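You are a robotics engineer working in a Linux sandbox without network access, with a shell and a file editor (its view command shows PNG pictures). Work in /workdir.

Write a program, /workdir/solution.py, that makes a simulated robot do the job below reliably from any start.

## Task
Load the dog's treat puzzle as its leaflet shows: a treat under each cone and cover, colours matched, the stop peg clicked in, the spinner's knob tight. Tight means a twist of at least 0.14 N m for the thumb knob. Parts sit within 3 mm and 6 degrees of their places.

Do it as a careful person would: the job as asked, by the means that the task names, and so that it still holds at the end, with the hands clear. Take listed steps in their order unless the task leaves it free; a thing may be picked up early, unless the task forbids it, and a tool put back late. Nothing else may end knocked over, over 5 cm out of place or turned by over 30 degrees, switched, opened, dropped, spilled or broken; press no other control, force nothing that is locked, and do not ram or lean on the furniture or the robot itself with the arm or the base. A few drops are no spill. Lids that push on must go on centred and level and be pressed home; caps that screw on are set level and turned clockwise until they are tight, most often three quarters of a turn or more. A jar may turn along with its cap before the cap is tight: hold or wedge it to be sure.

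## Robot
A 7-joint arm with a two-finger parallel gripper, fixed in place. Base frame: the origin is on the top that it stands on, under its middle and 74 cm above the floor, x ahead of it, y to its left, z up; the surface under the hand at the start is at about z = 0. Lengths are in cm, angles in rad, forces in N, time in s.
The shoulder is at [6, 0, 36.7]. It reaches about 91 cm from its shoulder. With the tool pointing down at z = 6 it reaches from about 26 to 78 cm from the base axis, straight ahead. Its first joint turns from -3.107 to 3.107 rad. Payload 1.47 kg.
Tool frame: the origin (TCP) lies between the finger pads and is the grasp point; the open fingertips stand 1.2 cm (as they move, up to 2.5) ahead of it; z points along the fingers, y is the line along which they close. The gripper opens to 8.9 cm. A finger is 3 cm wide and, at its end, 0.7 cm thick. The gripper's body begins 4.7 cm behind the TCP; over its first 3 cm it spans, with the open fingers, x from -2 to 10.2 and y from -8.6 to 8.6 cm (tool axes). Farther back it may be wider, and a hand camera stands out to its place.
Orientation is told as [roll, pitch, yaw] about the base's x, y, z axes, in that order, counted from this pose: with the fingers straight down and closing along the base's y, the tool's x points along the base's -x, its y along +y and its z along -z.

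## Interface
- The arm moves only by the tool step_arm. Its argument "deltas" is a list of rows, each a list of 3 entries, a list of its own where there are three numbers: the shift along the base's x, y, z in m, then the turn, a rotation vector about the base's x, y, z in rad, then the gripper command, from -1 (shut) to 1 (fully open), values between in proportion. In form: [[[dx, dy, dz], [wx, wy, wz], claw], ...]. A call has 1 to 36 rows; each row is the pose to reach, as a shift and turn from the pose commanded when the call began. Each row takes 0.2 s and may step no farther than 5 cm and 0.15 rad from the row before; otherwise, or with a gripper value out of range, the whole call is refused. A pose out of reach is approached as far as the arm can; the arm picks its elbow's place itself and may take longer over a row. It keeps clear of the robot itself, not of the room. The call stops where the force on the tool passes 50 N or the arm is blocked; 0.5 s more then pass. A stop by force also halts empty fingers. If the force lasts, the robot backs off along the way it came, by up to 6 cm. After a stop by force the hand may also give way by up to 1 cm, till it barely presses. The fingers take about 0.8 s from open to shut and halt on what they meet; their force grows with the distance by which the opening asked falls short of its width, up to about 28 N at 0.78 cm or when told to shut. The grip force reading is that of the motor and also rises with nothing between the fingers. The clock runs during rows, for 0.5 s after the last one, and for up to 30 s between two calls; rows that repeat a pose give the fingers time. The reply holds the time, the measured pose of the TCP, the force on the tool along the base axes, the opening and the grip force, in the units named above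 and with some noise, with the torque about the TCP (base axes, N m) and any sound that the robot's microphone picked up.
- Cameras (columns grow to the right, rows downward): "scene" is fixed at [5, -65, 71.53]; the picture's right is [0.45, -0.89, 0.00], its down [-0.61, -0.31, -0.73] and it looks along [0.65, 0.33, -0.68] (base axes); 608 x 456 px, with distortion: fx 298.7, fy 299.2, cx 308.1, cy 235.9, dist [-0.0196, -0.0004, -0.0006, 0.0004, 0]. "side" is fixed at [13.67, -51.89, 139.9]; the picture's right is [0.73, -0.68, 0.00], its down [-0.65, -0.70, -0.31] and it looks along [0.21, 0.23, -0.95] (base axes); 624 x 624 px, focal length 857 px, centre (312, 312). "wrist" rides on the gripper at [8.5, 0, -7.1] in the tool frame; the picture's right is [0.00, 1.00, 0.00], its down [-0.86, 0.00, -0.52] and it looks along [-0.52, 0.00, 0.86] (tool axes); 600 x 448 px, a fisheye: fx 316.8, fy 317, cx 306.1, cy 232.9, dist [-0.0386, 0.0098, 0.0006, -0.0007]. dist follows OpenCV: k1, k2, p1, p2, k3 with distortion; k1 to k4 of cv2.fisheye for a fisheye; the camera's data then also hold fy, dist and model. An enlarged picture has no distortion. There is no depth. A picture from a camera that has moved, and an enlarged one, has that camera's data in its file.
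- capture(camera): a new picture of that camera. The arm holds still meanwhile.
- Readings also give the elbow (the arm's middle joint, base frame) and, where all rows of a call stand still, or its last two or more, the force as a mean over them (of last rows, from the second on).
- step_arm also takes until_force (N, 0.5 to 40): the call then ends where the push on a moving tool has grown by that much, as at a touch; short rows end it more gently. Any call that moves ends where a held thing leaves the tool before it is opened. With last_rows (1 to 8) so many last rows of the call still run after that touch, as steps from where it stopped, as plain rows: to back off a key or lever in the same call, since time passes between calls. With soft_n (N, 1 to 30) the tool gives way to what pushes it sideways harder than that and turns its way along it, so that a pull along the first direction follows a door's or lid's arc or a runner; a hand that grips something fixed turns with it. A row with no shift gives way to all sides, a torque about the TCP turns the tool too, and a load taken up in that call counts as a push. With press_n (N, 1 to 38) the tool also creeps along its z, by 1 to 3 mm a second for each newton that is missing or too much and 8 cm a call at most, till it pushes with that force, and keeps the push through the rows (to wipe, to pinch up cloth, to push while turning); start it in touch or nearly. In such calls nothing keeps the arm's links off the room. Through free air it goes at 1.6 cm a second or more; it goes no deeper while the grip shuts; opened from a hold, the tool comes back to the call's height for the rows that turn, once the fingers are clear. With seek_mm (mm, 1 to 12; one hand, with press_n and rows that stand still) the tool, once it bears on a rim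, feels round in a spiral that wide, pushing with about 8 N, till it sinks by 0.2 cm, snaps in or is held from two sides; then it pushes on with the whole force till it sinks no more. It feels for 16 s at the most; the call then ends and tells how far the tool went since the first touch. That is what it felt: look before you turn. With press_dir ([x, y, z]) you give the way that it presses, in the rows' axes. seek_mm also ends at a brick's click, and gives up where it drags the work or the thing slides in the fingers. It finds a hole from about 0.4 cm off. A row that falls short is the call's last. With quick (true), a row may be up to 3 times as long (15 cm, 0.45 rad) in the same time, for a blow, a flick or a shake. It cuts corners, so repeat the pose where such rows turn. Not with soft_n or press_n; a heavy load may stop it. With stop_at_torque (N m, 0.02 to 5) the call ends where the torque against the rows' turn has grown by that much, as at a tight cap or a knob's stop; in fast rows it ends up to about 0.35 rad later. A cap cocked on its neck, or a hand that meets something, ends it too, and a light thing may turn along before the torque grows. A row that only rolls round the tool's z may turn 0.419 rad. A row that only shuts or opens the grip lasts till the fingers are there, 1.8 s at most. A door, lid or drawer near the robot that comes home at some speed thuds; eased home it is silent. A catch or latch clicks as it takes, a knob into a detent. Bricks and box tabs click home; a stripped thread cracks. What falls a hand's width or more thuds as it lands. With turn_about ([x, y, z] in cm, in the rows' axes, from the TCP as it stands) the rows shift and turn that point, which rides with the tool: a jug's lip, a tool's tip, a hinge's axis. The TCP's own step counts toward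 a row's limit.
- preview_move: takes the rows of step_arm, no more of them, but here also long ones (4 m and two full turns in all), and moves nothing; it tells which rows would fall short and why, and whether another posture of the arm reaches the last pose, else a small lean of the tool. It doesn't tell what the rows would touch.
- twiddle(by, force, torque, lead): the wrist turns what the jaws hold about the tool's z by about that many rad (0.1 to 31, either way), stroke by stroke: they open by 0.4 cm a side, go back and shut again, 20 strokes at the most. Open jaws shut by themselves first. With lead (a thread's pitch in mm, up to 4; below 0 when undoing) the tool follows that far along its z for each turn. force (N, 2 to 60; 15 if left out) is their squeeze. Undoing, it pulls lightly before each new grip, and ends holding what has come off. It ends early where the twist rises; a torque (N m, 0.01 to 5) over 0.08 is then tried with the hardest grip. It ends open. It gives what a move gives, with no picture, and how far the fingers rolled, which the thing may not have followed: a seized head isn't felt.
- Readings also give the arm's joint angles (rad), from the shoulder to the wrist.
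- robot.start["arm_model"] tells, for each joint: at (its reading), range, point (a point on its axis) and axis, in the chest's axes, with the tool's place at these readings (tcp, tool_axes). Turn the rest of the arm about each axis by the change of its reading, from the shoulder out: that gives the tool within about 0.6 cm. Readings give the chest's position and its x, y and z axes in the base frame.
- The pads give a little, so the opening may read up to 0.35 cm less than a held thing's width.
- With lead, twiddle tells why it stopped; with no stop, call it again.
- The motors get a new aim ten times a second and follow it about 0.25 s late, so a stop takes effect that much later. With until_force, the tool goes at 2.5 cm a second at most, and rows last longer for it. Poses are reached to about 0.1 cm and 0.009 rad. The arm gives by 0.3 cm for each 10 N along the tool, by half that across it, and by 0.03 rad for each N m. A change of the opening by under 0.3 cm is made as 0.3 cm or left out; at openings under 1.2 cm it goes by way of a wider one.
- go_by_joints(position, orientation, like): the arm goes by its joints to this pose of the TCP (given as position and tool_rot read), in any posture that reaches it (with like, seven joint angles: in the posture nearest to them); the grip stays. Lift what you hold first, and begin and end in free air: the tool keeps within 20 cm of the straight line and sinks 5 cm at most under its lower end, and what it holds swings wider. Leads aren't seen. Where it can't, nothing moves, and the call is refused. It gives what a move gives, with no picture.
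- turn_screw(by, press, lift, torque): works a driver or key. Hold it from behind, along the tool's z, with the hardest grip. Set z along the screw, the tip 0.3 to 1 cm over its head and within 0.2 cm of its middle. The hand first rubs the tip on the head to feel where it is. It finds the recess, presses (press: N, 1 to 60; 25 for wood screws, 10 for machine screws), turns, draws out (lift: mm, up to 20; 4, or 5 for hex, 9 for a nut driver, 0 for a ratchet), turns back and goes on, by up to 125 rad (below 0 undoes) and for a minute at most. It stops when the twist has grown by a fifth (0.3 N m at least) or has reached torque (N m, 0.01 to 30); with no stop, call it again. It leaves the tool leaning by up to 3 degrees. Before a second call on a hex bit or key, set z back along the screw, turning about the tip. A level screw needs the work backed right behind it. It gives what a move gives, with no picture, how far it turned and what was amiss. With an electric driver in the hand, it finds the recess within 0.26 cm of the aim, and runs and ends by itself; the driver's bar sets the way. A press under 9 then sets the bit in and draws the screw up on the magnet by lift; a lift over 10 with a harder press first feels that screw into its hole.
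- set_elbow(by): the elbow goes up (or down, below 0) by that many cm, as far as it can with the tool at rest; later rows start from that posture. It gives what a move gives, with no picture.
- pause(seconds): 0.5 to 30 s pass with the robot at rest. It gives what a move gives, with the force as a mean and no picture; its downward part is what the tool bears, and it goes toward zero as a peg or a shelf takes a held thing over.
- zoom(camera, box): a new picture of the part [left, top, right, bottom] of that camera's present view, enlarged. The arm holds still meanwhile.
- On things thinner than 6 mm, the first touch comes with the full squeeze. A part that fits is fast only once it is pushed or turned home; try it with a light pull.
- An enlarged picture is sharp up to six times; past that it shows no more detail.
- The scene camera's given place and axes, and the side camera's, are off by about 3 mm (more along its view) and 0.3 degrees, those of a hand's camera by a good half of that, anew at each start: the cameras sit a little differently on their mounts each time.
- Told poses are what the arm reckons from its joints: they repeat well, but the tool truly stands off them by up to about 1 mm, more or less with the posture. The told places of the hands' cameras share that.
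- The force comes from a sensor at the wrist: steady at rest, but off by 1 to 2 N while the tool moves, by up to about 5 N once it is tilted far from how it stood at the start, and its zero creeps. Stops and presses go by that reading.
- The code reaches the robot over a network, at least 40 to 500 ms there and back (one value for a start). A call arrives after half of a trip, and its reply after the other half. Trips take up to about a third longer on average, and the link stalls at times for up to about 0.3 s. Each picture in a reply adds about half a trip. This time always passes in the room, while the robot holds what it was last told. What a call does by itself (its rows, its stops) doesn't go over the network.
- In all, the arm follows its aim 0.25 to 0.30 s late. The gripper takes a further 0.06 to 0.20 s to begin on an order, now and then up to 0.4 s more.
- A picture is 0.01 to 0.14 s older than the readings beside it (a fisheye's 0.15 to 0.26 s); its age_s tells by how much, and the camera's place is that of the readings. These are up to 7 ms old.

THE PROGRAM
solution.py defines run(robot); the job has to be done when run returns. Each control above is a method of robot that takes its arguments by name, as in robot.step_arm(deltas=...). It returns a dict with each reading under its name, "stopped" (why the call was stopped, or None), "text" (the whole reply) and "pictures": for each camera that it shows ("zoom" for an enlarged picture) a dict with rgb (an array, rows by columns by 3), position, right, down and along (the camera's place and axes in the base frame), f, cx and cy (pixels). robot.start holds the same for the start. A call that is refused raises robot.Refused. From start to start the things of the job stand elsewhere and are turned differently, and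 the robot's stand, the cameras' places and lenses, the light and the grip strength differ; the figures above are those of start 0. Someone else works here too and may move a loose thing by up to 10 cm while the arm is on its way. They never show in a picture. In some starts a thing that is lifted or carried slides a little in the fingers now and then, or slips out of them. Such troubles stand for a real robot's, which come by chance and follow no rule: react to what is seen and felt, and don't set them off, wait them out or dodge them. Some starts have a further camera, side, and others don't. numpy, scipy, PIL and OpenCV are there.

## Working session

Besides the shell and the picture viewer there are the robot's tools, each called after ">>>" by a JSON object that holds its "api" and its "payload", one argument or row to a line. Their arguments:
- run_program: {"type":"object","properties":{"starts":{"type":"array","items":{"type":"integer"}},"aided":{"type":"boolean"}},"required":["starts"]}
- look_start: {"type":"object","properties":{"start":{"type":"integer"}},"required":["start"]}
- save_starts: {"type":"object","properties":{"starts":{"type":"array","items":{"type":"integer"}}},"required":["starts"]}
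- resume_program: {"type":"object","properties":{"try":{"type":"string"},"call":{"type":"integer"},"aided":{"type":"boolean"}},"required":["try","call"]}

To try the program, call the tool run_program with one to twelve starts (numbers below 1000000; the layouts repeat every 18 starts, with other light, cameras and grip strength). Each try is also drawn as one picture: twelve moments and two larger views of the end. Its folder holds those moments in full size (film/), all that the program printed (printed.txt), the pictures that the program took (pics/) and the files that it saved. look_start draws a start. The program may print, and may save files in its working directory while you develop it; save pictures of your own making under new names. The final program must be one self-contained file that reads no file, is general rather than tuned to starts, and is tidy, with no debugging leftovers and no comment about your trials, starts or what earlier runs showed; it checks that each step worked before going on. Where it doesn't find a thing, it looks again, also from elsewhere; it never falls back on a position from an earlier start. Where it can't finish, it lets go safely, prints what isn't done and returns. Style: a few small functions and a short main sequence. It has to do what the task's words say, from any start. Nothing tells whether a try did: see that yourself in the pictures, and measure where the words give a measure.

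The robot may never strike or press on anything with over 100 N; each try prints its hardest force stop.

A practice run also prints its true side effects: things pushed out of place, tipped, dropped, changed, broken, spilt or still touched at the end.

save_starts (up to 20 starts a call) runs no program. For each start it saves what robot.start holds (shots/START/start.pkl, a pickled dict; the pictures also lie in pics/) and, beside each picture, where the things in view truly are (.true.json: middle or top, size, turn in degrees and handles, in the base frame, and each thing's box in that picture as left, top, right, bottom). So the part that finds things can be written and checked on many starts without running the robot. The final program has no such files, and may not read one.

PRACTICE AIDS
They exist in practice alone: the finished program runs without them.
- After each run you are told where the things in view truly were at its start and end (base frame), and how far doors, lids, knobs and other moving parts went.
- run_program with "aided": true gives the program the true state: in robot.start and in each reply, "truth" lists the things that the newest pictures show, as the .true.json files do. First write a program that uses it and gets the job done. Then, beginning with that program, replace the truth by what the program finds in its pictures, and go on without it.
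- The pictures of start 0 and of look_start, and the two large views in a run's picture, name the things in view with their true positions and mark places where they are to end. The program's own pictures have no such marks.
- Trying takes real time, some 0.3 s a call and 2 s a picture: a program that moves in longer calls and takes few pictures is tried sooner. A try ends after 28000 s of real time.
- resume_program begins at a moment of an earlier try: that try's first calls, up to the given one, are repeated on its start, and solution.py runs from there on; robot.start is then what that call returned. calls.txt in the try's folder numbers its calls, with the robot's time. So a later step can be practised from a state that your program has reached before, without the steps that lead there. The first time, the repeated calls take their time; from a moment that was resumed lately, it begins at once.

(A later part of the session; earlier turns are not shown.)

```bash
cd /workdir && wc -l src/*.py && cat build.sh && ls runs | tail -20
```

```text
  212 src/1_shapes.py
  408 src/2_vision.py
  113 src/3_motion.py
  195 src/4_plan.py
  361 src/5_job.py
   91 src/dbg.py
   39 src/x_job.py
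   18 src/x_reach.py
    7 src/x_res.py
   11 src/x_t.py
 1455 total
#!/bin/bash
cd /workdir; cat src/[1-9]_*.py > main.py; cp main.py solution.py
for f in "$@"; do cat src/$f.py >> solution.py; done
014_start0
015_start0
016_start0
017_start0
018_start0
019_start1
019_start2
019_start3
019_start4
020_start3
021_start3
022_start3
023_start3
024_start3
025_start10
025_start5
025_start6
025_start7
025_start8
025_start9
```

```bash
cd /workdir && cat src/1_shapes.py src/3_motion.py
```

```text
"""Load the dog's treat puzzle in the leaflet's order: treats, covers, stop peg, cones, spinner, knob.

Lengths are in cm and angles in rad. A pose is a 4 x 4 matrix; a part's origin is the middle of its foot.
Things are found by fitting their outlines to the edges in the hand camera's pictures.
"""
from copy import copy
from dataclasses import dataclass, field

import cv2
import numpy as np
from scipy.ndimage import gaussian_filter1d, median_filter
from scipy.optimize import least_squares
from scipy.spatial.transform import Rotation


class Trouble(Exception):
    """A step did not work."""


# ---------------------------------------------------------------- poses

def frame(x=0.0, y=0.0, z=0.0, yaw=0.0, pitch=0.0, roll=0.0):
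    pose = np.eye(4)
    pose[:3, :3] = Rotation.from_euler("xyz", [roll, pitch, yaw]).as_matrix()
    pose[:3, 3] = x, y, z
    return pose


def twist(delta):
    """The pose given by a shift and a rotation vector."""
    pose = np.eye(4)
    pose[:3, :3] = cv2.Rodrigues(np.array(delta[3:], float))[0]
    pose[:3, 3] = delta[:3]
    return pose


def apply(pose, points):
    return np.asarray(points) @ np.swapaxes(pose[..., :3, :3], -1, -2) + pose[..., None, :3, 3]


def shifted(pose, shift):
    return twist([*shift, 0, 0, 0]) @ pose


def raised(pose, height):
    return shifted(pose, (0, 0, height))


def apart(a, b):
    """The level distance between two poses."""
    return np.linalg.norm(a[:2, 3] - b[:2, 3])


def yaw_of(pose):
    return np.arctan2(pose[1, 0], pose[0, 0])


def tilt_of(pose):
    return np.arccos(np.clip(pose[2, 2], -1, 1))


def wrap(angle, period=2 * np.pi):
    return (angle + period / 2) % period - period / 2


def unit(vectors):
    return vectors / np.linalg.norm(vectors, axis=-1, keepdims=True)


inv = np.linalg.inv


# ---------------------------------------------------------------- shapes

class Solid:
    """A convex body: a rectangle of half sizes `core` at `at`, padded by a radius at each (radius, height)."""

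    def __init__(self, profile, at=(0, 0), core=(0, 0)):
        self.at, self.core = np.array(at, float), np.array(core, float)
        self.radius = max(radius for radius, _ in profile)
        self.low, self.high = profile[0][1], profile[-1][1]
        angles = (np.arange(32) + 0.5) * np.pi / 16
        rim = np.column_stack([np.cos(angles), np.sin(angles)])
        self.points = np.unique(np.vstack([
            np.column_stack([self.at + np.sign(rim) * self.core + radius * rim, np.full(len(rim), height)])
            for radius, height in profile]), axis=0)

    def distance(self, points):
        outside = abs(points[..., :2] - self.at) - self.core
        level = np.linalg.norm(np.maximum(outside, 0), axis=-1) + np.minimum(outside.max(-1), 0) - self.radius
        upright = np.maximum(self.low - points[..., 2], points[..., 2] - self.high)
        return np.hypot(np.maximum(level, 0), np.maximum(upright, 0)) + np.minimum(np.maximum(level, upright), 0)


def block(half, low, high, at=(0, 0), corner=0.0):
    return Solid([(corner, low), (corner, high)], at, np.subtract(half, corner))


@dataclass(eq=False)
class Kind:
    name: str
    colour: str
    solids: list
    width: float  # between the pads
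    grip_height: float  # of the fingertips over the part's foot
    twists: tuple = (0.0,)  # the hand's headings on the part that give a sound grip
    symmetry: int = 24  # the number of turns that leave the part the same
    squeeze: float = 1.0  # how far under its width the fingers are told to close
    points: np.ndarray = field(init=False)

    def __post_init__(self):
        self.points = np.vstack([solid.points for solid in self.solids])
        self.height = self.points[:, 2].max()
        self.model = {self.colour: self.solids}
        self.turns = np.array([frame(yaw=2 * np.pi * k / self.symmetry) for k in range(self.symmetry)])


@dataclass(eq=False)
class Thing:
    kind: Kind
    pose: np.ndarray
    quality: float = 0.0  # of the sighting that placed it

    def bodies(self):
        return [apply(self.pose, solid.points) for solid in self.kind.solids]

    def middle(self):
        return apply(self.pose, [0, 0, self.kind.height / 2])[0]


def cover(colour):
    solids = [block((2.72, 2.52), 0.3, 0.6, corner=0.45), block((1.08, 1.08), 0.6, 3.35, corner=0.15)]
    return Kind(f"{colour} cover", colour, solids, 2.2, 1.9, (0.0, np.pi / 2), 2)


def cone(colour):
    solids = [Solid([(2.3, 0), (2.3, 1.05), (1.1, 2.2)]), Solid([(1.1, 2.2), (1.1, 3.6)]),
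              Solid([(1.1, 3.6), (1.42, 4.0), (1.42, 4.55), (0.9, 5.2)])]
    return Kind(f"{colour} cone", colour, solids, 2.8, 3.2)


TREAT = Kind("treat", "brown", [Solid([(1.24, 0), (1.24, 1.4), (1.05, 1.6)])], 2.5, 0.65, squeeze=0.3)
COVERS = [cover("yellow"), cover("green")]
PEG = Kind("stop peg", "black", [Solid([(1.0, 0), (1.0, 1.2)]), Solid([(1.35, 1.2), (1.35, 2.9), (1.05, 3.2)])],
           2.7, 1.7)
CONES = [cone("purple"), cone("blue"), cone("red")]
BONE = Kind("spinner", "white",
            [block((4.6, 0.92), 0, 1.6), Solid([(1.52, 0), (1.52, 1.6)])]
            + [Solid([(1.15, 0), (1.15, 1.45), (1.0, 1.6)], (x, y)) for x in (-4.6, 4.6) for y in (-0.95, 0.95)],
            3.0, 0.6, (0.0, 0.17, -0.17, 0.32, -0.32), 2)
KNOB = Kind("thumb knob", "orange", [Solid([(1.1, 0), (1.1, 1.2)]), Solid([(1.58, 1.2), (1.58, 2.6), (1.4, 2.8)])],
            3.2, 1.4)
KINDS = [TREAT, *COVERS, PEG, *CONES, BONE, KNOB]

# The board, in its own frame: x runs along the covers' channel towards its mouth, the rings lie at +y.
BOARD_TOP, WELL_FLOOR, PEG_FLOOR = 2.72, 0.9, 1.52
CHANNEL_Y = -6.2
RINGS = {"purple": (-7.0, 1.2), "blue": (-2.5, 6.8), "red": (-11.5, 6.8)}
SLOTS = {"yellow": (-11.5, CHANNEL_Y), "green": (-3.5, CHANNEL_Y)}
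MOUTH = (7.3, CHANNEL_Y)
PEG_HOLE = (5.2, CHANNEL_Y)
POST, POST_TOP = (8.5, 4.5), 5.6
SLAB = block((16.05, 11.05), 0.1, BOARD_TOP, corner=2.2)
RAILS = [block((9.4, 0.85), BOARD_TOP, 4.1, (-5.6, CHANNEL_Y + side)) for side in (-2.75, 2.75)]
RAILS.append(block((0.4, 3.6), BOARD_TOP, 4.1, (-14.7, CHANNEL_Y)))
RING_SOLIDS = {colour: [Solid([(2.75, BOARD_TOP), (2.75, 3.45), (2.65, 3.56)], at)] for colour, at in RINGS.items()}
PATCHES = {colour: [block((2.7, 0.6), 4.11, 4.11, (x, -9.05))] for colour, (x, _) in SLOTS.items()}
BOARD_MODEL = {"wood": [SLAB], **RING_SOLIDS, **PATCHES}
BOARD_SOLIDS = [SLAB, *RAILS, *sum(RING_SOLIDS.values(), []), Solid([(0.7, BOARD_TOP), (0.7, POST_TOP)], POST)]

# The leaflet leans back on its easel, from its foot at -y to its head.
LEAFLET_HALF, LEAFLET_FOOT, LEAFLET_HEAD = 21.0, np.array([-9.65, 0.0]), np.array([5.3, 26.5])
LEAFLET_FACE = np.array([[x, *edge] for x in (-LEAFLET_HALF, LEAFLET_HALF) for edge in (LEAFLET_FOOT, LEAFLET_HEAD)])
EASEL = np.vstack([LEAFLET_FACE, [[-LEAFLET_HALF, 9.65, 0], [LEAFLET_HALF, 9.65, 0]]])
EASEL_SLOPE = frame(0, *LEAFLET_FOOT, roll=-np.arctan2(*(LEAFLET_HEAD - LEAFLET_FOOT)))
EASEL_SOLID = block((LEAFLET_HALF + 0.1, 9), -10, 30.6, (0, 9))  # in the sloping frame
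WALL = block((30, 10), 0, 100, (0, 21))
BACKYARD = [block((45, 20), 0, 27, (0, 31)), block((60, 10), 0, 100, (0, 42))]  # where both may be, in the board's frame

# The robot.
SHOULDER = np.array([6.0, 0.0, 36.7])
STAND = [block((13.8, 17.2), 7.0, 10.0, (0.2, 4.0)), Solid([(12.0, 0), (12.0, 7.0)]),
         Solid([(6.5, 10), (6.5, 42)], SHOULDER[:2])]
FULL_GAP = 8.9


def tip_reach(gap):
    """How far the fingertips stand ahead of the TCP."""
    return np.interp(gap, [0, 1.8, 2.7, 3.6, 4.5, 6.7, 8.9], [2.4, 2.5, 2.49, 2.44, 2.33, 1.91, 1.22])


def finger_boxes(gap):
    """The fingers and their links as boxes (x, y and z range) in the tool frame."""
    tip, inner = tip_reach(gap), gap / 2
    boxes = [((-1.5, 1.5), (inner, inner + 0.7), (tip - 1.6, tip)),
             ((-1.5, 1.5), (inner, inner + 1.1), (tip - 3.6, tip - 1.6)),
             ((-1.5, 1.5), (inner + 0.3, inner + 2.4), (tip - 5.6, tip - 3.2)),
             ((-1.3, 1.3), (inner + 0.6, 5.8 + gap / 3), (tip - 9.0, tip - 5.0))]
    return boxes + [(x, (-y[1], -y[0]), z) for x, y, z in boxes]


PALM_BOXES = [((-2.7, 2.7), (-5.3, 5.3), (-9.0, -4.7)), ((-3.7, 3.7), (-5.3, 5.3), (-19.0, -9.0)),
              ((-5.7, -3.0), (-2.5, 2.5), (-13.0, -8.3))]
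CAMERA_BOX = ((6.8, 10.8), (-1.6, 1.6), (-10.5, -6.0))
CAMERA = twist([8.5, 0, -7.1, 0, 0, 0]) @ frame(pitch=-0.5435) @ frame(yaw=np.pi / 2)


def box_points(box, spacing):
    """Points on a box's faces."""
    axes = [np.linspace(low, high, int(np.ceil((high - low) / spacing)) + 1) for low, high in box]
    points = np.stack(np.meshgrid(*axes), -1).reshape(-1, 3)
    return points[((points == points.min(0)) | (points == points.max(0))).any(1)]


# ---------------------------------------------------------------- the arm

def tool_pose(point, heading, lean):
    """The tool pointing down with its camera towards `heading`, leaning so that the camera's side rises."""
    return frame(*point, heading, -lean, np.pi)


def posture(pose):
    """A tool pose as the arm sees it: bearing, radius, height, the camera's heading from outward, pitch, roll."""
    x, y = pose[:2, 3] - SHOULDER[:2]
    roll, pitch, heading = Rotation.from_matrix(pose[:3, :3]).as_euler("xyz")
    bearing = np.arctan2(y, x)
    return np.array([bearing, np.hypot(x, y), pose[2, 3], wrap(heading - bearing), pitch, wrap(roll - np.pi)])


def pose_at(posture):
    bearing, radius, height, heading, pitch, roll = posture
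    return frame(SHOULDER[0] + radius * np.cos(bearing), SHOULDER[1] + radius * np.sin(bearing), height,
                 heading + bearing, pitch, roll + np.pi)


def wrist_of(poses):
    """Where the arm's sixth joint stands for these tool poses."""
    axis = poses[..., :3, 2]
    flange = poses[..., :3, 3] - 24.7 * axis
    inward = (SHOULDER - flange) * [1, 1, 0]
    return flange + 7.6 * unit(inward - axis * (inward * axis).sum(-1, keepdims=True))


def offset(start, pose):
    """The shift and the rotation vector from one pose to another, in the base's axes."""
    return pose[:3, 3] - start[:3, 3], Rotation.from_matrix(pose[:3, :3] @ start[:3, :3].T).as_rotvec()


def sweep(postures):
    """Poses a row apart on the way through these postures."""
    poses = []
    for start, end in zip(postures, postures[1:]):
        change = end - start
        length = np.linalg.norm(change[:3] * [max(start[1], end[1]), 1, 1])
        turn = np.linalg.norm([change[0] + change[3], change[4], change[5]])
        rows = int(np.ceil(max(length / 3, turn / 0.12)))
        poses += [pose_at(start + change * (k + 1) / rows) for k in range(rows)]
    return poses


class Hand:
    """The robot's tool, with its latest readings."""

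    def __init__(self, robot):
        self.robot = robot
        self.claw = 1.0
        self.mount = np.eye(4)
        self.read(robot.start)

    def read(self, reply):
        self.reply = reply
        self.pose = frame(*reply["position"], *reply["tool_rot"][::-1]) @ np.diag([-1.0, 1, -1, 1])
        self.gap = reply["finger_gap"]
        self.posture = posture(self.pose)
        joints = reply["joint angles"]
        self.posture[3] = wrap(self.posture[3] + joints[4] + joints[6]) - joints[4] - joints[6]
        self.flipped = abs(joints[4]) > 1.5
        return reply

    def rows(self, poses):
        offsets = (offset(self.pose, pose) for pose in poses)
        return [[(shift / 100).tolist(), turn.tolist(), self.claw] for shift, turn in offsets]

    def follow(self, poses, **options):
        """Go through these poses; tells whether that ran to its end."""
        size = 36 if np.linalg.norm(offset(self.pose, poses[min(len(poses) - 1, 20)])[1]) < 1.2 else 22
        if self.read(self.robot.step_arm(deltas=self.rows(poses[:size]), **options))["stopped"]:
            return False
        return len(poses) <= size or (self.at(poses[size - 1], 1.0) and self.follow(poses[size:], **options))

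    def at(self, pose, slack):
        shift, turn = offset(self.pose, pose)
        return np.linalg.norm(shift) < slack and np.linalg.norm(turn) < slack / 10

    def straight(self, goal, step=1.5, **options):
        """Go in a straight line; tells whether the tool got there."""
        shift, turn = offset(self.pose, goal)
        rows = int(max(np.linalg.norm(shift) / step, np.linalg.norm(turn) / 0.1)) + 1
        turned = [twist([0, 0, 0, *turn * k / rows])[:3, :3] @ self.pose[:3, :3] for k in range(1, rows + 1)]
        poses = [shifted(self.pose, shift * k / rows) for k in range(1, rows + 1)]
        for pose, axes in zip(poses, turned):
            pose[:3, :3] = axes
        return self.follow(poses + [goal], **options) and self.at(goal, 0.4)

    def push(self, force, unloaded):
        """Take a step towards pushing straight down with this force, and with none sideways."""
        shift = (self.reply["contact_force"] - unloaded - [0, 0, force]) * [0.03, 0.03, 0.05]
        self.follow([shifted(self.pose, np.clip(shift, -0.4, 0.4) * k / 3) for k in (1, 2, 3, 3, 3)])

    def unflip(self):
        """Turn the wrist back to the side on which the arm reaches farthest. The tool swings about meanwhile."""
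        self.read(self.robot.go_by_joints(position=self.reply["position"], orientation=self.reply["tool_rot"],
                                          like=[float(self.posture[0]), -0.5, 0, 2.6, 0, 0.5, 0]))

    def set_gap(self, gap):
        self.claw = float(np.clip(2 * gap / FULL_GAP - 1, -1, 1))
        self.follow([self.pose])

    def look(self):
        return self.view(self.robot.capture(camera="wrist"))

    def view(self, reply):
        view = View(reply["pictures"]["wrist"])
        view.pose = view.told @ self.mount
        return view.without(hand_bodies(self.pose, self.gap))
```

```bash
cd /workdir && cat src/4_plan.py
```

```text
# ---------------------------------------------------------------- planning

LEANS = np.radians([0, 8, -8, 15, -15, 22, -22, 30, -30, 37, 44, 50, 56])
OPEN, LET_GO = 2.0, 0.8  # how much wider than a part the fingers stand to come to it, and to leave it
APPROACH, LIFT = 7.0, 3.5
RESTS = [(11.5, -4.5), (9.5, -1.0), (3.0, 1.0), (12.5, 8.0)]  # flat places on the board


def hand_balls(gap):
    """The hand as balls in the tool frame: centres, and radii that hold a safety margin."""
    boxes = zip(finger_boxes(gap) + PALM_BOXES + [CAMERA_BOX], [0, 0.1, 0.4, 0.6] * 2 + [0.8] * 4)
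    balls = [(point, margin) for box, margin in boxes for point in box_points(box, 0.75 + 1.5 * margin)]
    return np.array([point for point, _ in balls]), np.array([margin for _, margin in balls])


def grip_on(kind, heading, lean):
    """The tool's pose on a part, in the part's frame. A leaning hand holds with its fingers' lower corners."""
    aside = min(0.9, 1.5 * abs(lean))
    corner = kind.grip_height - min(0.35, 1.4 * abs(lean))
    height = corner + (1.5 - aside) * np.sin(abs(lean)) + 0.6 * np.cos(lean)
    return tool_pose((0, 0, height), heading, lean) @ frame(np.sign(lean) * aside, 0, 0.6 - tip_reach(kind.width))


def backed(poses, distance):
    """Tool poses drawn back from a grip, between straight up and along the fingers."""
    poses = np.array(poses)
    poses[..., :3, 3] += distance * unit([0, 0, 1] - poses[..., :3, 2])
    return poses


class Scene:
    """What is known to stand on the table."""

    def __init__(self):
        self.board = self.leaflet = None
        self.loose = []
        self.fitted = []  # things in their places, with poses in the board's frame
        self.homes = []  # points of the table on which parts stood at first

    def things(self):
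        return self.loose + [Thing(thing.kind, self.board @ thing.pose) for thing in self.fitted]

    def add(self, new):
        """Take note of a loose thing, unless a better sighting speaks against it."""
        twins = [thing for thing in self.loose + self.fitted if thing.kind is new.kind and new.kind is not TREAT]
        rivals = twins + [thing for thing in self.loose if apart(thing.pose, new.pose) < 2.2]
        if all(thing.quality < new.quality and thing not in self.fitted for thing in rivals):
            self.loose = [thing for thing in self.loose if thing not in rivals] + [new]

    def obstacles(self):
        """Poses with their solids, and a margin to keep from them."""
        found = [(np.eye(4), STAND, 0.5)]
        if self.leaflet is not None:
            found += [(self.leaflet @ EASEL_SLOPE, [EASEL_SOLID], 0.3), (self.leaflet, [WALL], 0)]
        elif self.board is not None:
            found.append((self.board, BACKYARD, 0))
        if self.board is not None:
            found.append((self.board, BOARD_SOLIDS, 0))
        return found + [(thing.pose, thing.kind.solids, 0.2) for thing in self.things()]

    def clearances(self, centres, radii, skip=None):
        """For each set of balls, its distances from the table and from every obstacle, as far as they are small."""
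        found = [(centres[..., 2] - radii).min(1)]
        for pose, solids, margin in self.obstacles():
            if skip is None or pose is not skip.pose:
                local = apply(inv(pose), centres)
                corners, border = np.vstack([solid.points for solid in solids]), radii[:, None] + 4
                near = np.all((local > corners.min(0) - border) & (local < corners.max(0) + border), -1)
                distances = np.full(near.shape, np.inf)
                distances[near] = np.min([solid.distance(local[near]) for solid in solids], axis=0)
                found.append((distances - radii).min(1) - margin)
        return np.array(found)

    def room(self, poses, gap, skip=None, load=None):
        """The clearances of the hand, its load and the wrist at these tool poses."""
        points, radii = hand_balls(gap)
        if load:
            points = np.vstack([points, apply(load.pose, load.kind.points[::3])])
            radii = np.pad(radii, (0, len(points) - len(radii)))
        wrist = wrist_of(poses)
        forearm = unit(unit(SHOULDER - wrist) + [0, 0, 0.7])
        arm = np.stack([poses[:, :3, 3] - 23 * poses[:, :3, 2], wrist, wrist + 9 * forearm], 1)
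        centres = np.concatenate([apply(poses, points), arm], 1)
        return self.clearances(centres, np.append(radii, [6.0, 6.5, 5.5]), skip)

    def costs(self, poses, gap, skip=None, least=0.1):
        """How awkward each tool pose is; infinite where it is out of reach or nearer than `least` to something."""
        poses = np.array(poses)
        stretch = np.linalg.norm(wrist_of(poses) - SHOULDER, axis=1)
        heading = abs(np.array([posture(pose)[3] for pose in poses]))
        costs = (0.3 * heading + 2 * np.maximum(heading - 1.8, 0)
                 + 0.3 * np.maximum(stretch - 60, 0) + 0.3 * np.maximum(20 - stretch, 0))
        reached = (stretch > 16) & (stretch < np.where(heading > 2.1, 50, 63.3)) & (heading < 2.9)
        costs[~reached] = np.inf
        if reached.any():
            room = self.room(poses[reached], gap, skip)
            costs[reached] += np.where(room.min(0) < least, np.inf, (np.maximum(1.3 - room[1:], 0) ** 2).sum(0))
        return costs

    def pick_costs(self, tools, thing):
        """The cost of coming to a thing with each of these tool poses."""
        stages = [(APPROACH, OPEN), (LIFT, OPEN), (0, OPEN), (0, 0)]
        return sum(self.costs(backed(tools, back), thing.kind.width + slack, thing) for back, slack in stages) / 2.5

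    def place_costs(self, places, grip, thing):
        """The cost of letting go of a thing at each of these poses, with the tool at `grip` on it."""
        drops = places[:, 2, 3] - places[:, 2, 3].min()
        return self.costs(places @ grip, thing.kind.width + LET_GO, thing) + 1.5 * drops

    def grasp(self, thing, places, steepest=np.inf, headings=None):
        """The best tool pose on a standing thing from which it can be brought to one of these poses, or None."""
        kind, best, least = thing.kind, None, np.inf
        for lean in LEANS[abs(LEANS) <= steepest]:
            for heading in headings or kind.twists:
                grip, cost = grip_on(kind, heading, lean), 6 * abs(lean) + abs(np.sin(2 * heading))
                if cost < least:
                    tools = thing.pose @ kind.turns @ grip
                    picks = cost + self.pick_costs(tools, thing)
                    cost = picks.min() + (self.place_costs(places, grip, thing).min() if picks.min() < least else 0)
                    if cost < least:
                        best, least = tools[picks.argmin()], cost
        return best

    def any_grasp(self, thing):
        """A tool pose on a thing, however it lies, from which it can be put down nearest to upright, or None."""
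        kind = thing.kind
        leans = np.radians(np.arange(-180, 180, 7.5))
        holds = [(0, 0.9), (0, 0.5), (0.7, 0.6), (-0.7, 0.6)]  # how far the tips stand aside and beyond the part's axis
        grips = np.array([[tool_pose((0, 0, kind.grip_height + 0.5), heading, lean) @ frame(aside, 0, depth - tip_reach(kind.width))
                           for heading in kind.twists for aside, depth in holds] for lean in leans])
        tools = thing.pose @ kind.turns[:, None, None] @ grips
        slope, downward = abs(tools[..., 2, 1]), -tools[..., 2, 2]
        unturned = np.maximum(np.maximum(leans - 1.1, -leans - 0.4), 0)[:, None]
        costs = 8 * unturned + 2 * np.arccos(np.clip(downward, -1, 1)) + 5 * slope + 0.1 * (np.arange(grips.shape[1]) % 4)
        usable = (slope < slope.min() + 0.15) & (downward > 0.5)
        tools, costs = tools[usable], costs[usable]
        for batch in np.array_split(costs.argsort(), len(costs) // 200 + 1):
            totals = costs[batch] + self.pick_costs(tools[batch], thing)
            if totals.min() < np.inf:
                return tools[batch[totals.argmin()]]
        return None

    def rest(self, load):
        """A tool pose at which to put the load down on a free and handy place, as near to upright as may be."""
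        spots = np.vstack([apply(self.board, [[*spot, BOARD_TOP] for spot in RESTS]), *self.homes])
        upright = np.arctan2(load.pose[0, 2], -load.pose[2, 2])
        gap = load.kind.width + LET_GO
        tools, costs = [], []
        for lean in np.unique(np.clip(upright, -np.arange(0.1, 1.4, 0.12), np.arange(0.1, 1.4, 0.12))):
            tool = tool_pose((0, 0, 0), 0, lean)
            part, fingers = Thing(load.kind, tool @ load.pose), apply(tool, hand_balls(gap)[0])
            lowest = min(np.vstack(part.bodies())[:, 2].min(), fingers[:, 2].min() - 0.25)
            tool = shifted(tool, -np.append(part.middle()[:2], lowest))
            for spot in spots:
                bearing, radius = posture(frame(*spot))[:2]
                for heading in np.arange(-1.8, 1.9, 0.6):
                    tools.append(frame(*spot, bearing + heading) @ tool)
                    costs.append(10 * tilt_of(part.pose) * (1 + spot[2] / 10) + max(0, 28 - radius, radius - 64))
        tools = np.array(tools)
        points = apply(tools @ load.pose, load.kind.points[::3])
        points[..., 2] = BOARD_TOP + 0.8
        free = self.clearances(points, np.zeros(points.shape[1]))[1:].min(0)
        costs = np.where(free > 0.7, costs + np.maximum(3 - free, 0) + self.costs(tools, gap), np.inf)
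        if costs.min() == np.inf:
            raise Trouble(f"there is no place to put the {load.kind.name} down")
        return tools[costs.argmin()]

    def viewpoint(self, point, distance, gap, heading, best_lean):
        """A tool pose that shows this point from that far, with the camera's heading from outward near this one."""
        poses, costs = [], []
        for turn in np.linspace(-2.4, 2.4, 13):
            for lean in np.radians([-10, 0, 15, 30, 45, 60]):
                bearing = np.arctan2(point[1], point[0] - SHOULDER[0])
                pose = tool_pose((0, 0, 0), bearing + turn, lean)
                poses.append(shifted(pose, point - apply(pose @ CAMERA, [0, 0, distance])[0]))
                costs.append(3 * abs(lean - best_lean) + 2 * abs(turn - heading))
        costs += self.costs(poses, gap, least=2.0)
        return poses[costs.argmin()] if costs.min() < np.inf else None

    def route(self, start, goal, gap, load=None):
        """Poses from a posture to a tool pose that keep clear of everything, and as low as they can."""
        end = posture(goal)
        least = min(1.5, self.room(np.array([pose_at(start), goal]), gap, load=load).min() - 0.1)
        for height in (0, 7, 8.5, 10, 11.5, 13, 15, 18, 24, 31, 38):
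            for radii in ((0, 100), (28, 64), (38, 55)):
                ends = np.array([start, start, start, end, end, end])
                ends[1:5, 2] = np.maximum(ends[1:5, 2], height)
                ends[2:4, 1] = np.clip(ends[2:4, 1], *radii)
                poses = np.array(sweep(ends) + [goal] * 2)
                stretch = np.linalg.norm(wrist_of(poses) - SHOULDER, axis=1)
                if 14 < stretch.min() and stretch.max() < 64.2 and self.room(poses, gap, load=load).min() > least:
                    return list(poses)
        raise Trouble("there is no free way for the arm")
```

```bash
cd /workdir && cat src/5_job.py
```

```text
# ---------------------------------------------------------------- looking about

class Scout:
    """The hand, what it holds and what its camera has told of the table."""

    def __init__(self, robot):
        self.robot, self.hand, self.scene = robot, Hand(robot), Scene()
        self.load = None  # the held thing, with its pose in the tool frame
        self.lost = {}  # where a kind of part went missing

    def grips(self, kind):
        return kind.width - kind.squeeze + 0.08 < self.hand.gap < kind.width + 0.5 and self.hand.reply["grasp_force"] > 1.5

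    def feel_load(self):
        if self.load and not self.grips(self.load.kind):
            kind, self.load = self.load.kind, None
            self.lost[kind] = self.hand.pose[:3, 3]
            raise Trouble(f"the {kind.name} slipped out of the fingers")

    def travel(self, goal):
        if goal is None:
            raise Trouble("the arm has no room there")
        hand, scene = self.hand, self.scene
        for attempt in range(3):
            if attempt == 2 or hand.flipped and (attempt or not self.load):
                bearing = 0 if scene.board is None else posture(scene.board)[0]
                hand.follow(scene.route(hand.posture, pose_at([bearing, 42, 35, 0, -0.5, 0]), hand.gap, self.load))
                self.feel_load()
                hand.unflip()
            hand.follow(scene.route(hand.posture, goal, hand.gap, self.load))
            self.feel_load()
            if hand.at(goal, 0.6):
                return
        raise Trouble("the arm did not get to its goal")

    def look_at(self, point, distance, heading=0.0, lean=0.45):
        self.travel(self.scene.viewpoint(point, distance, self.hand.gap, heading, lean))
        return self.hand.look()

    def find_the_board(self, views, bearings):
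        """Find the board in these pictures, or else from high up at these bearings."""
        while views or bearings:
            if not views:
                self.travel(pose_at([bearings.pop(0), 42, 33, 0, -0.5, 0]))
                views = [self.hand.look()]
            board = find_board(views.pop(0))
            if board is not None:
                self.scene.board = board
                return
        raise Trouble("the board was not found")

    def survey(self):
        """Find the board, the leaflet and the parts, and how the camera sits on the hand."""
        hand, scene, start = self.hand, self.scene, self.robot.start
        views = [View(start["pictures"]["scene"]), hand.view(start)]
        hand.straight(raised(hand.pose, max(0, 33 - hand.pose[2, 3])))
        self.find_the_board(views, [hand.posture[0], 0, -0.6, 0.6])
        views = [self.look_at(point, 42) for point in apply(scene.board, [[0, 3, 0], [27, 0, 0], [-27, 0, 0]])]
        scene.board = fit(views, BOARD_MODEL, scene.board, ON_TABLE, (1.5, 0.8, 0.4)).pose
        scene.leaflet = find_leaflet(views, scene.board).pose
        close = [self.look_at(apply(scene.board, [0, 0, BOARD_TOP])[0], 24, heading, 0) for heading in (-1.6, 0, 1.6)]
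        hand.mount, scene.board = calibrate(close, scene.board)
        for view in views:
            view.pose = view.told @ hand.mount
            self.notice(view)
        scene.homes = [thing.pose[:3, 3] for thing in scene.loose]

    def notice(self, view):
        """Bring the list of things that stand on the table up to date with a picture."""
        scene = self.scene
        fixed = [apply(scene.board, solid.points) for solid in BOARD_SOLIDS] + [STAND[0].points, apply(scene.leaflet, EASEL)]
        fixed += [body for thing in scene.things() if thing.pose[2, 3] > 0.5 for body in thing.bodies()]
        covered = view.hidden | view.paint(fixed, 0.2)

        def plain(kind, pose):
            pixels = view.project(apply(pose, kind.points))
            return np.mean(view.lookup(covered, pixels, True)) < 0.2 and view.scale(pose[:3, 3]) > 5.5

        scene.loose = [thing for thing in scene.loose
                       if not plain(thing.kind, thing.pose) or has_colour(view, thing.kind, thing.pose)]
        for kind in KINDS:
            for found in detect(view, kind, covered):
                x, y, _ = apply(inv(scene.board), found.pose[:3, 3])[0]
                if abs(x) < 58 and abs(y) < 40 and plain(kind, found.pose):
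                    scene.add(Thing(kind, found.pose, (0.15 - found.error) * min(view.scale(found.pose[:3, 3]), 8)))

    def inspect(self, kind, point):
        """Look for a part near this point from three sides; gives it, however it lies, or None."""
        point = np.append(point[:2], 2.0)
        self.hand.straight(raised(self.hand.pose, 1))
        self.hand.set_gap(FULL_GAP)
        views = [self.look_at(point, 26, heading, 0.15) for heading in (-1.2, 1.2, 0)]
        self.notice(views[-1])
        self.scene.loose = [thing for thing in self.scene.loose if thing.kind is not kind or apart(thing.pose, frame(*point)) > 15
                            or kind is TREAT and thing.quality > 1]
        for view in views:
            view.hidden |= view.paint([body for thing in self.scene.things() for body in thing.bodies()], 0.2)
        found = find_anyhow(views, kind, point)
        return found and Thing(kind, settled(kind, found.pose), 2.0)

    def locate(self, kind):
        """The loose parts of this kind, the best seen first; looks for one that went missing, or if none is known."""
        scene = self.scene
        points = [self.lost.pop(kind)] if kind in self.lost else []
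        around = list(apply(scene.board, [[26, 0, 0], [-26, 0, 0], [0, 0, 0], [0, -20, 0], [40, -5, 0], [-40, -5, 0]]))
        while True:
            if points and (thing := self.inspect(kind, points.pop())):
                scene.add(thing)
            things = sorted((thing for thing in scene.loose if thing.kind is kind), key=lambda thing: -thing.quality)
            if things:
                return things
            if not around:
                raise Trouble(f"no {kind.name} was found")
            points = [around.pop(0)]

    def unhindered(self, view, thing):
        """The view without the pixels where something may stand before this thing."""
        eye = view.pose[:3, 3]
        nearer = [body for other in self.scene.things() if other is not thing for body in other.bodies()
                  if np.linalg.norm(other.middle() - eye) < np.linalg.norm(thing.middle() - eye)]
        nearer += [apply(self.scene.board, solid.points) for solid in RAILS + [SLAB] * bool(thing.middle()[2] < 1.5)]
        return view.without(nearer)

    def measure(self, view, thing):
        """The pose of a loose thing in a close view, or None if it isn't about where it was."""
        view, kind = self.unhindered(view, thing), thing.kind
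        turns = (0, np.pi / 2) if kind in COVERS else (0,)
        found = min((fit_part(view, kind, thing.pose @ frame(yaw=turn)) for turn in turns), key=lambda found: found.error)
        return found.pose if found.error < 0.135 and found.hits > 15 and has_colour(view, kind, found.pose) else None

    def check_board(self, view, also=()):
        """Place the board anew by a close view; tells whether it is about where it was."""
        view = view.without([body for thing in [*self.scene.things(), *also] for body in thing.bodies()])
        found = fit([view], BOARD_MODEL, self.scene.board, (0.3, 0.3, 0.03, 0, 0, 0.015), (0.8, 0.4, 0.2, 0.12))
        if found.share < 0.5 or found.hits < 30:
            return False
        self.scene.board = frame(*found.pose[:2, 3], 0, yaw_of(found.pose))
        return True

    def check_load(self, view):
        """Take note if the load has slid in the fingers."""
        model = {self.load.kind.colour: self.load.bodies()}
        found = fit([view], model, self.hand.pose, (0.003, 0.01, 0.01, 0.002, 0.005, 0.01), (0.6, 0.3, 0.15, 0.1))
        if found.share > 0.6 and not self.hand.at(found.pose, 0.4):
            self.load.pose = inv(self.hand.pose) @ found.pose @ self.load.pose


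# ---------------------------------------------------------------- handling

class Worker(Scout):
    def reach_for(self, thing, grasp):
        """Put the open fingers round a thing; tells whether that worked, and else backs off."""
        if grasp is None:
            raise Trouble(f"there is no way to grip the {thing.kind.name}")
        hand, planned, grip = self.hand, thing.pose, inv(thing.pose) @ grasp
        hand.set_gap(thing.kind.width + OPEN)
        self.travel(backed(grasp, APPROACH))
        seen = self.measure(hand.look(), thing)
        if seen is None:
            self.miss(thing)
            return False
        thing.pose, thing.quality = seen, 2.0
        if apart(planned, seen) > 1.2 or np.linalg.norm(offset(planned, seen)[1]) > 0.3:
            return False
        grasp = seen @ grip
        hand.straight(backed(grasp, 4.5))
        if hand.straight(grasp, 0.5, until_force=4):
            return True
        hand.straight(backed(grasp, APPROACH))
        return False

    def miss(self, thing):
        self.scene.loose = [other for other in self.scene.loose if other is not thing]
        self.lost[thing.kind] = thing.middle()

    def pick(self, thing, grasp):
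        hand, kind, planned = self.hand, thing.kind, thing.pose
        if not self.reach_for(thing, grasp):
            return False
        hand.set_gap(kind.width - kind.squeeze)
        if self.grips(kind):
            self.load = Thing(kind, inv(grasp) @ planned)  # the fingers centre it between them
            self.load.pose[[0, 2], 3] = (inv(hand.pose) @ thing.pose)[[0, 2], 3]
            self.scene.loose.remove(thing)
        else:
            hand.set_gap(kind.width + OPEN)
            self.miss(thing)
        hand.straight(raised(hand.pose, LIFT) if thing.pose[2, 3] > 1.4 else backed(hand.pose, LIFT))
        self.feel_load()
        return self.load is not None

    def bring(self, places, hover):
        """Hold the load over the handiest of these poses on the board, lined up by eye; gives the tool's pose for it."""
        hand, scene = self.hand, self.scene
        for _ in range(4):
            costs = scene.place_costs(scene.board @ places, inv(self.load.pose), self.load)
            if costs.min() == np.inf:
                return None
            place = places[costs.argmin()]
            self.travel(raised(scene.board @ place @ inv(self.load.pose), hover))
            view = hand.look()
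            self.check_load(view)
            if not self.check_board(view, [Thing(self.load.kind, hand.pose @ self.load.pose)]):
                self.find_the_board([], [posture(scene.board)[0] + turn for turn in (0, 0.4, -0.4)])
            tool = scene.board @ place @ inv(self.load.pose)
            if hand.at(raised(tool, hover), 0.6):
                return tool
        raise Trouble(f"the {self.load.kind.name} could not be lined up")

    def fetch(self, kind, poses, hover=2.5, steepest=np.inf):
        """Take a part and hold it over one of these poses. One that has fallen over, or that can't be gripped as it
        must be, is first stood on a handier place."""
        scene = self.scene
        places = (np.array(poses)[:, None] @ kind.turns).reshape(-1, 4, 4)
        for _ in range(8):
            if self.load:
                self.put_aside()
            things = self.locate(kind)
            grasps = ((thing, scene.grasp(thing, scene.board @ places, steepest)) for thing in things if tilt_of(thing.pose) < UPRIGHT)
            thing, grasp = next(((thing, grasp) for thing, grasp in grasps if grasp is not None), (things[0], None))
            if grasp is None:
                self.pick(thing, scene.any_grasp(thing))
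            elif self.pick(thing, grasp) and (tool := self.bring(places, hover)) is not None:
                return tool
        raise Trouble(f"the {kind.name} could not be picked up")

    def lower(self, tool, start=1.0, end=-0.3):
        """Bring the tool down until it touches; gives its height over that pose."""
        self.hand.straight(raised(tool, start), 1.0)
        self.feel_load()
        self.hand.straight(raised(tool, end), 0.15, until_force=3)
        self.feel_load()
        return self.hand.pose[2, 3] - tool[2, 3]

    def feel_in(self):
        """Let the load, which bears on a rim, feel round for its hole."""
        self.hand.follow([self.hand.pose] * 8, press_n=8, press_dir=[0, 0, -1], seek_mm=3)
        self.feel_load()

    def let_go(self):
        """Open the fingers and lift them clear; gives the thing as it was left."""
        hand, kind = self.hand, self.load.kind
        thing = Thing(kind, hand.pose @ self.load.pose, 2.0)
        hand.set_gap(kind.width + LET_GO)
        self.load = None
        hand.straight(raised(hand.pose, 5))
        return thing

    def set_down(self, tool):
        """Put the load on a flat place."""
        self.lower(tool, 1.2, -0.5)
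        thing = self.let_go()
        if tilt_of(thing.pose) < UPRIGHT:
            thing.pose = settled(thing.kind, thing.pose)
            self.scene.loose.append(thing)
        else:
            self.miss(thing)
        return thing

    def put_aside(self):
        tool = self.scene.rest(self.load)
        self.travel(raised(tool, 2.5))
        self.set_down(tool)

    def confirm(self, goal):
        self.hand.look()
        self.scene.fitted.append(goal)


# ---------------------------------------------------------------- the steps

def drop_treat(worker, goal):
    """Let a treat go as deep in its well as the fingers allow."""
    tool = worker.fetch(TREAT, [raised(goal.pose, drop) for drop in (1.6, 2.0, 2.5, 3.1, 3.8)], 3.0)
    worker.lower(tool, end=0)
    worker.let_go()


def slide_cover(worker, goal):
    """Lay a cover before the channel's mouth and push it in, loose between the fingers so that the rails guide it."""
    hand, scene, kind = worker.hand, worker.scene, goal.kind
    thing = worker.set_down(worker.fetch(kind, [frame(*MOUTH, BOARD_TOP)]))
    slots = scene.board @ goal.pose @ kind.turns
    if not worker.reach_for(thing, scene.grasp(thing, slots, headings=[np.pi / 2])):
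        raise Trouble(f"the {kind.name} could not be reached")
    hand.set_gap(2.7)
    slot = min(slots, key=lambda slot: abs(wrap(yaw_of(slot) - yaw_of(thing.pose))))
    end = shifted(slot @ inv(thing.pose) @ hand.pose, -scene.board[:3, 0] * (hand.gap - 2.15) / 2)
    hand.straight(end, 0.5, until_force=3)
    hand.set_gap(3.5)
    hand.straight(raised(hand.pose, 5))
    scene.loose.remove(thing)


def click_peg(worker, goal):
    """Feel the peg into its hole and press it harder and harder until it snaps in."""
    hand = worker.hand
    tool = worker.fetch(PEG, [goal.pose], 3.5)
    unloaded = np.array(hand.reply["contact_force"])
    if worker.lower(tool, 2) > 0.7:
        worker.feel_in()
    for force in range(6, 49, 3):
        hand.push(force, unloaded)
        if "snap" in str(hand.reply.get("heard")) or hand.pose[2, 3] < tool[2, 3] - 0.3:
            break
    while hand.reply["contact_force"][2] - unloaded[2] > 4:
        hand.push(max(hand.reply["contact_force"][2] - unloaded[2] - 8, 1), unloaded)
    worker.let_go()


def set_cone(worker, goal):
    if worker.lower(worker.fetch(goal.kind, [goal.pose], 2.8), 1.5) > 0.6:
        worker.feel_in()
    worker.let_go()


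def set_spinner(worker, goal):
    if worker.lower(worker.fetch(BONE, [goal.pose], 4.5), 3.5) > 0.6:
        worker.feel_in()
    worker.let_go()


def screw_knob(worker, goal):
    hand = worker.hand
    worker.lower(worker.fetch(KNOB, [goal.pose], 3.2, steepest=0), 2)
    for _ in range(5):
        if hand.read(worker.robot.twiddle(by=31, lead=1.25, torque=0.18))["stopped"]:
            break
    worker.let_go()


STEPS = [(drop_treat, Thing(TREAT, frame(*well, WELL_FLOOR))) for well in [*SLOTS.values(), *RINGS.values()]]
STEPS += [(slide_cover, Thing(kind, frame(*SLOTS[kind.colour], BOARD_TOP))) for kind in COVERS]
STEPS += [(click_peg, Thing(PEG, frame(*PEG_HOLE, PEG_FLOOR)))]
STEPS += [(set_cone, Thing(kind, frame(*RINGS[kind.colour], BOARD_TOP))) for kind in CONES]
STEPS += [(set_spinner, Thing(BONE, frame(*POST, BOARD_TOP))), (screw_knob, Thing(KNOB, frame(*POST, BOARD_TOP + BONE.height)))]


def carry_out(worker, action, goal):
    for attempts_left in reversed(range(4)):
        try:
            action(worker, goal)
            return worker.confirm(goal)
        except Trouble as trouble:
            if not attempts_left:
                raise
            print(f"Trying again: {trouble}.")


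def run(robot):
    worker, steps = Worker(robot), list(STEPS)
    try:
        worker.survey()
        while steps:
            carry_out(worker, *steps[0])
            steps.pop(0)
    except (Trouble, robot.Refused) as trouble:
        print(f"Stopped: {trouble}. Not in place: {', '.join(goal.kind.name for _, goal in steps)}.")
    worker.hand.straight(raised(worker.hand.pose, 8))
```

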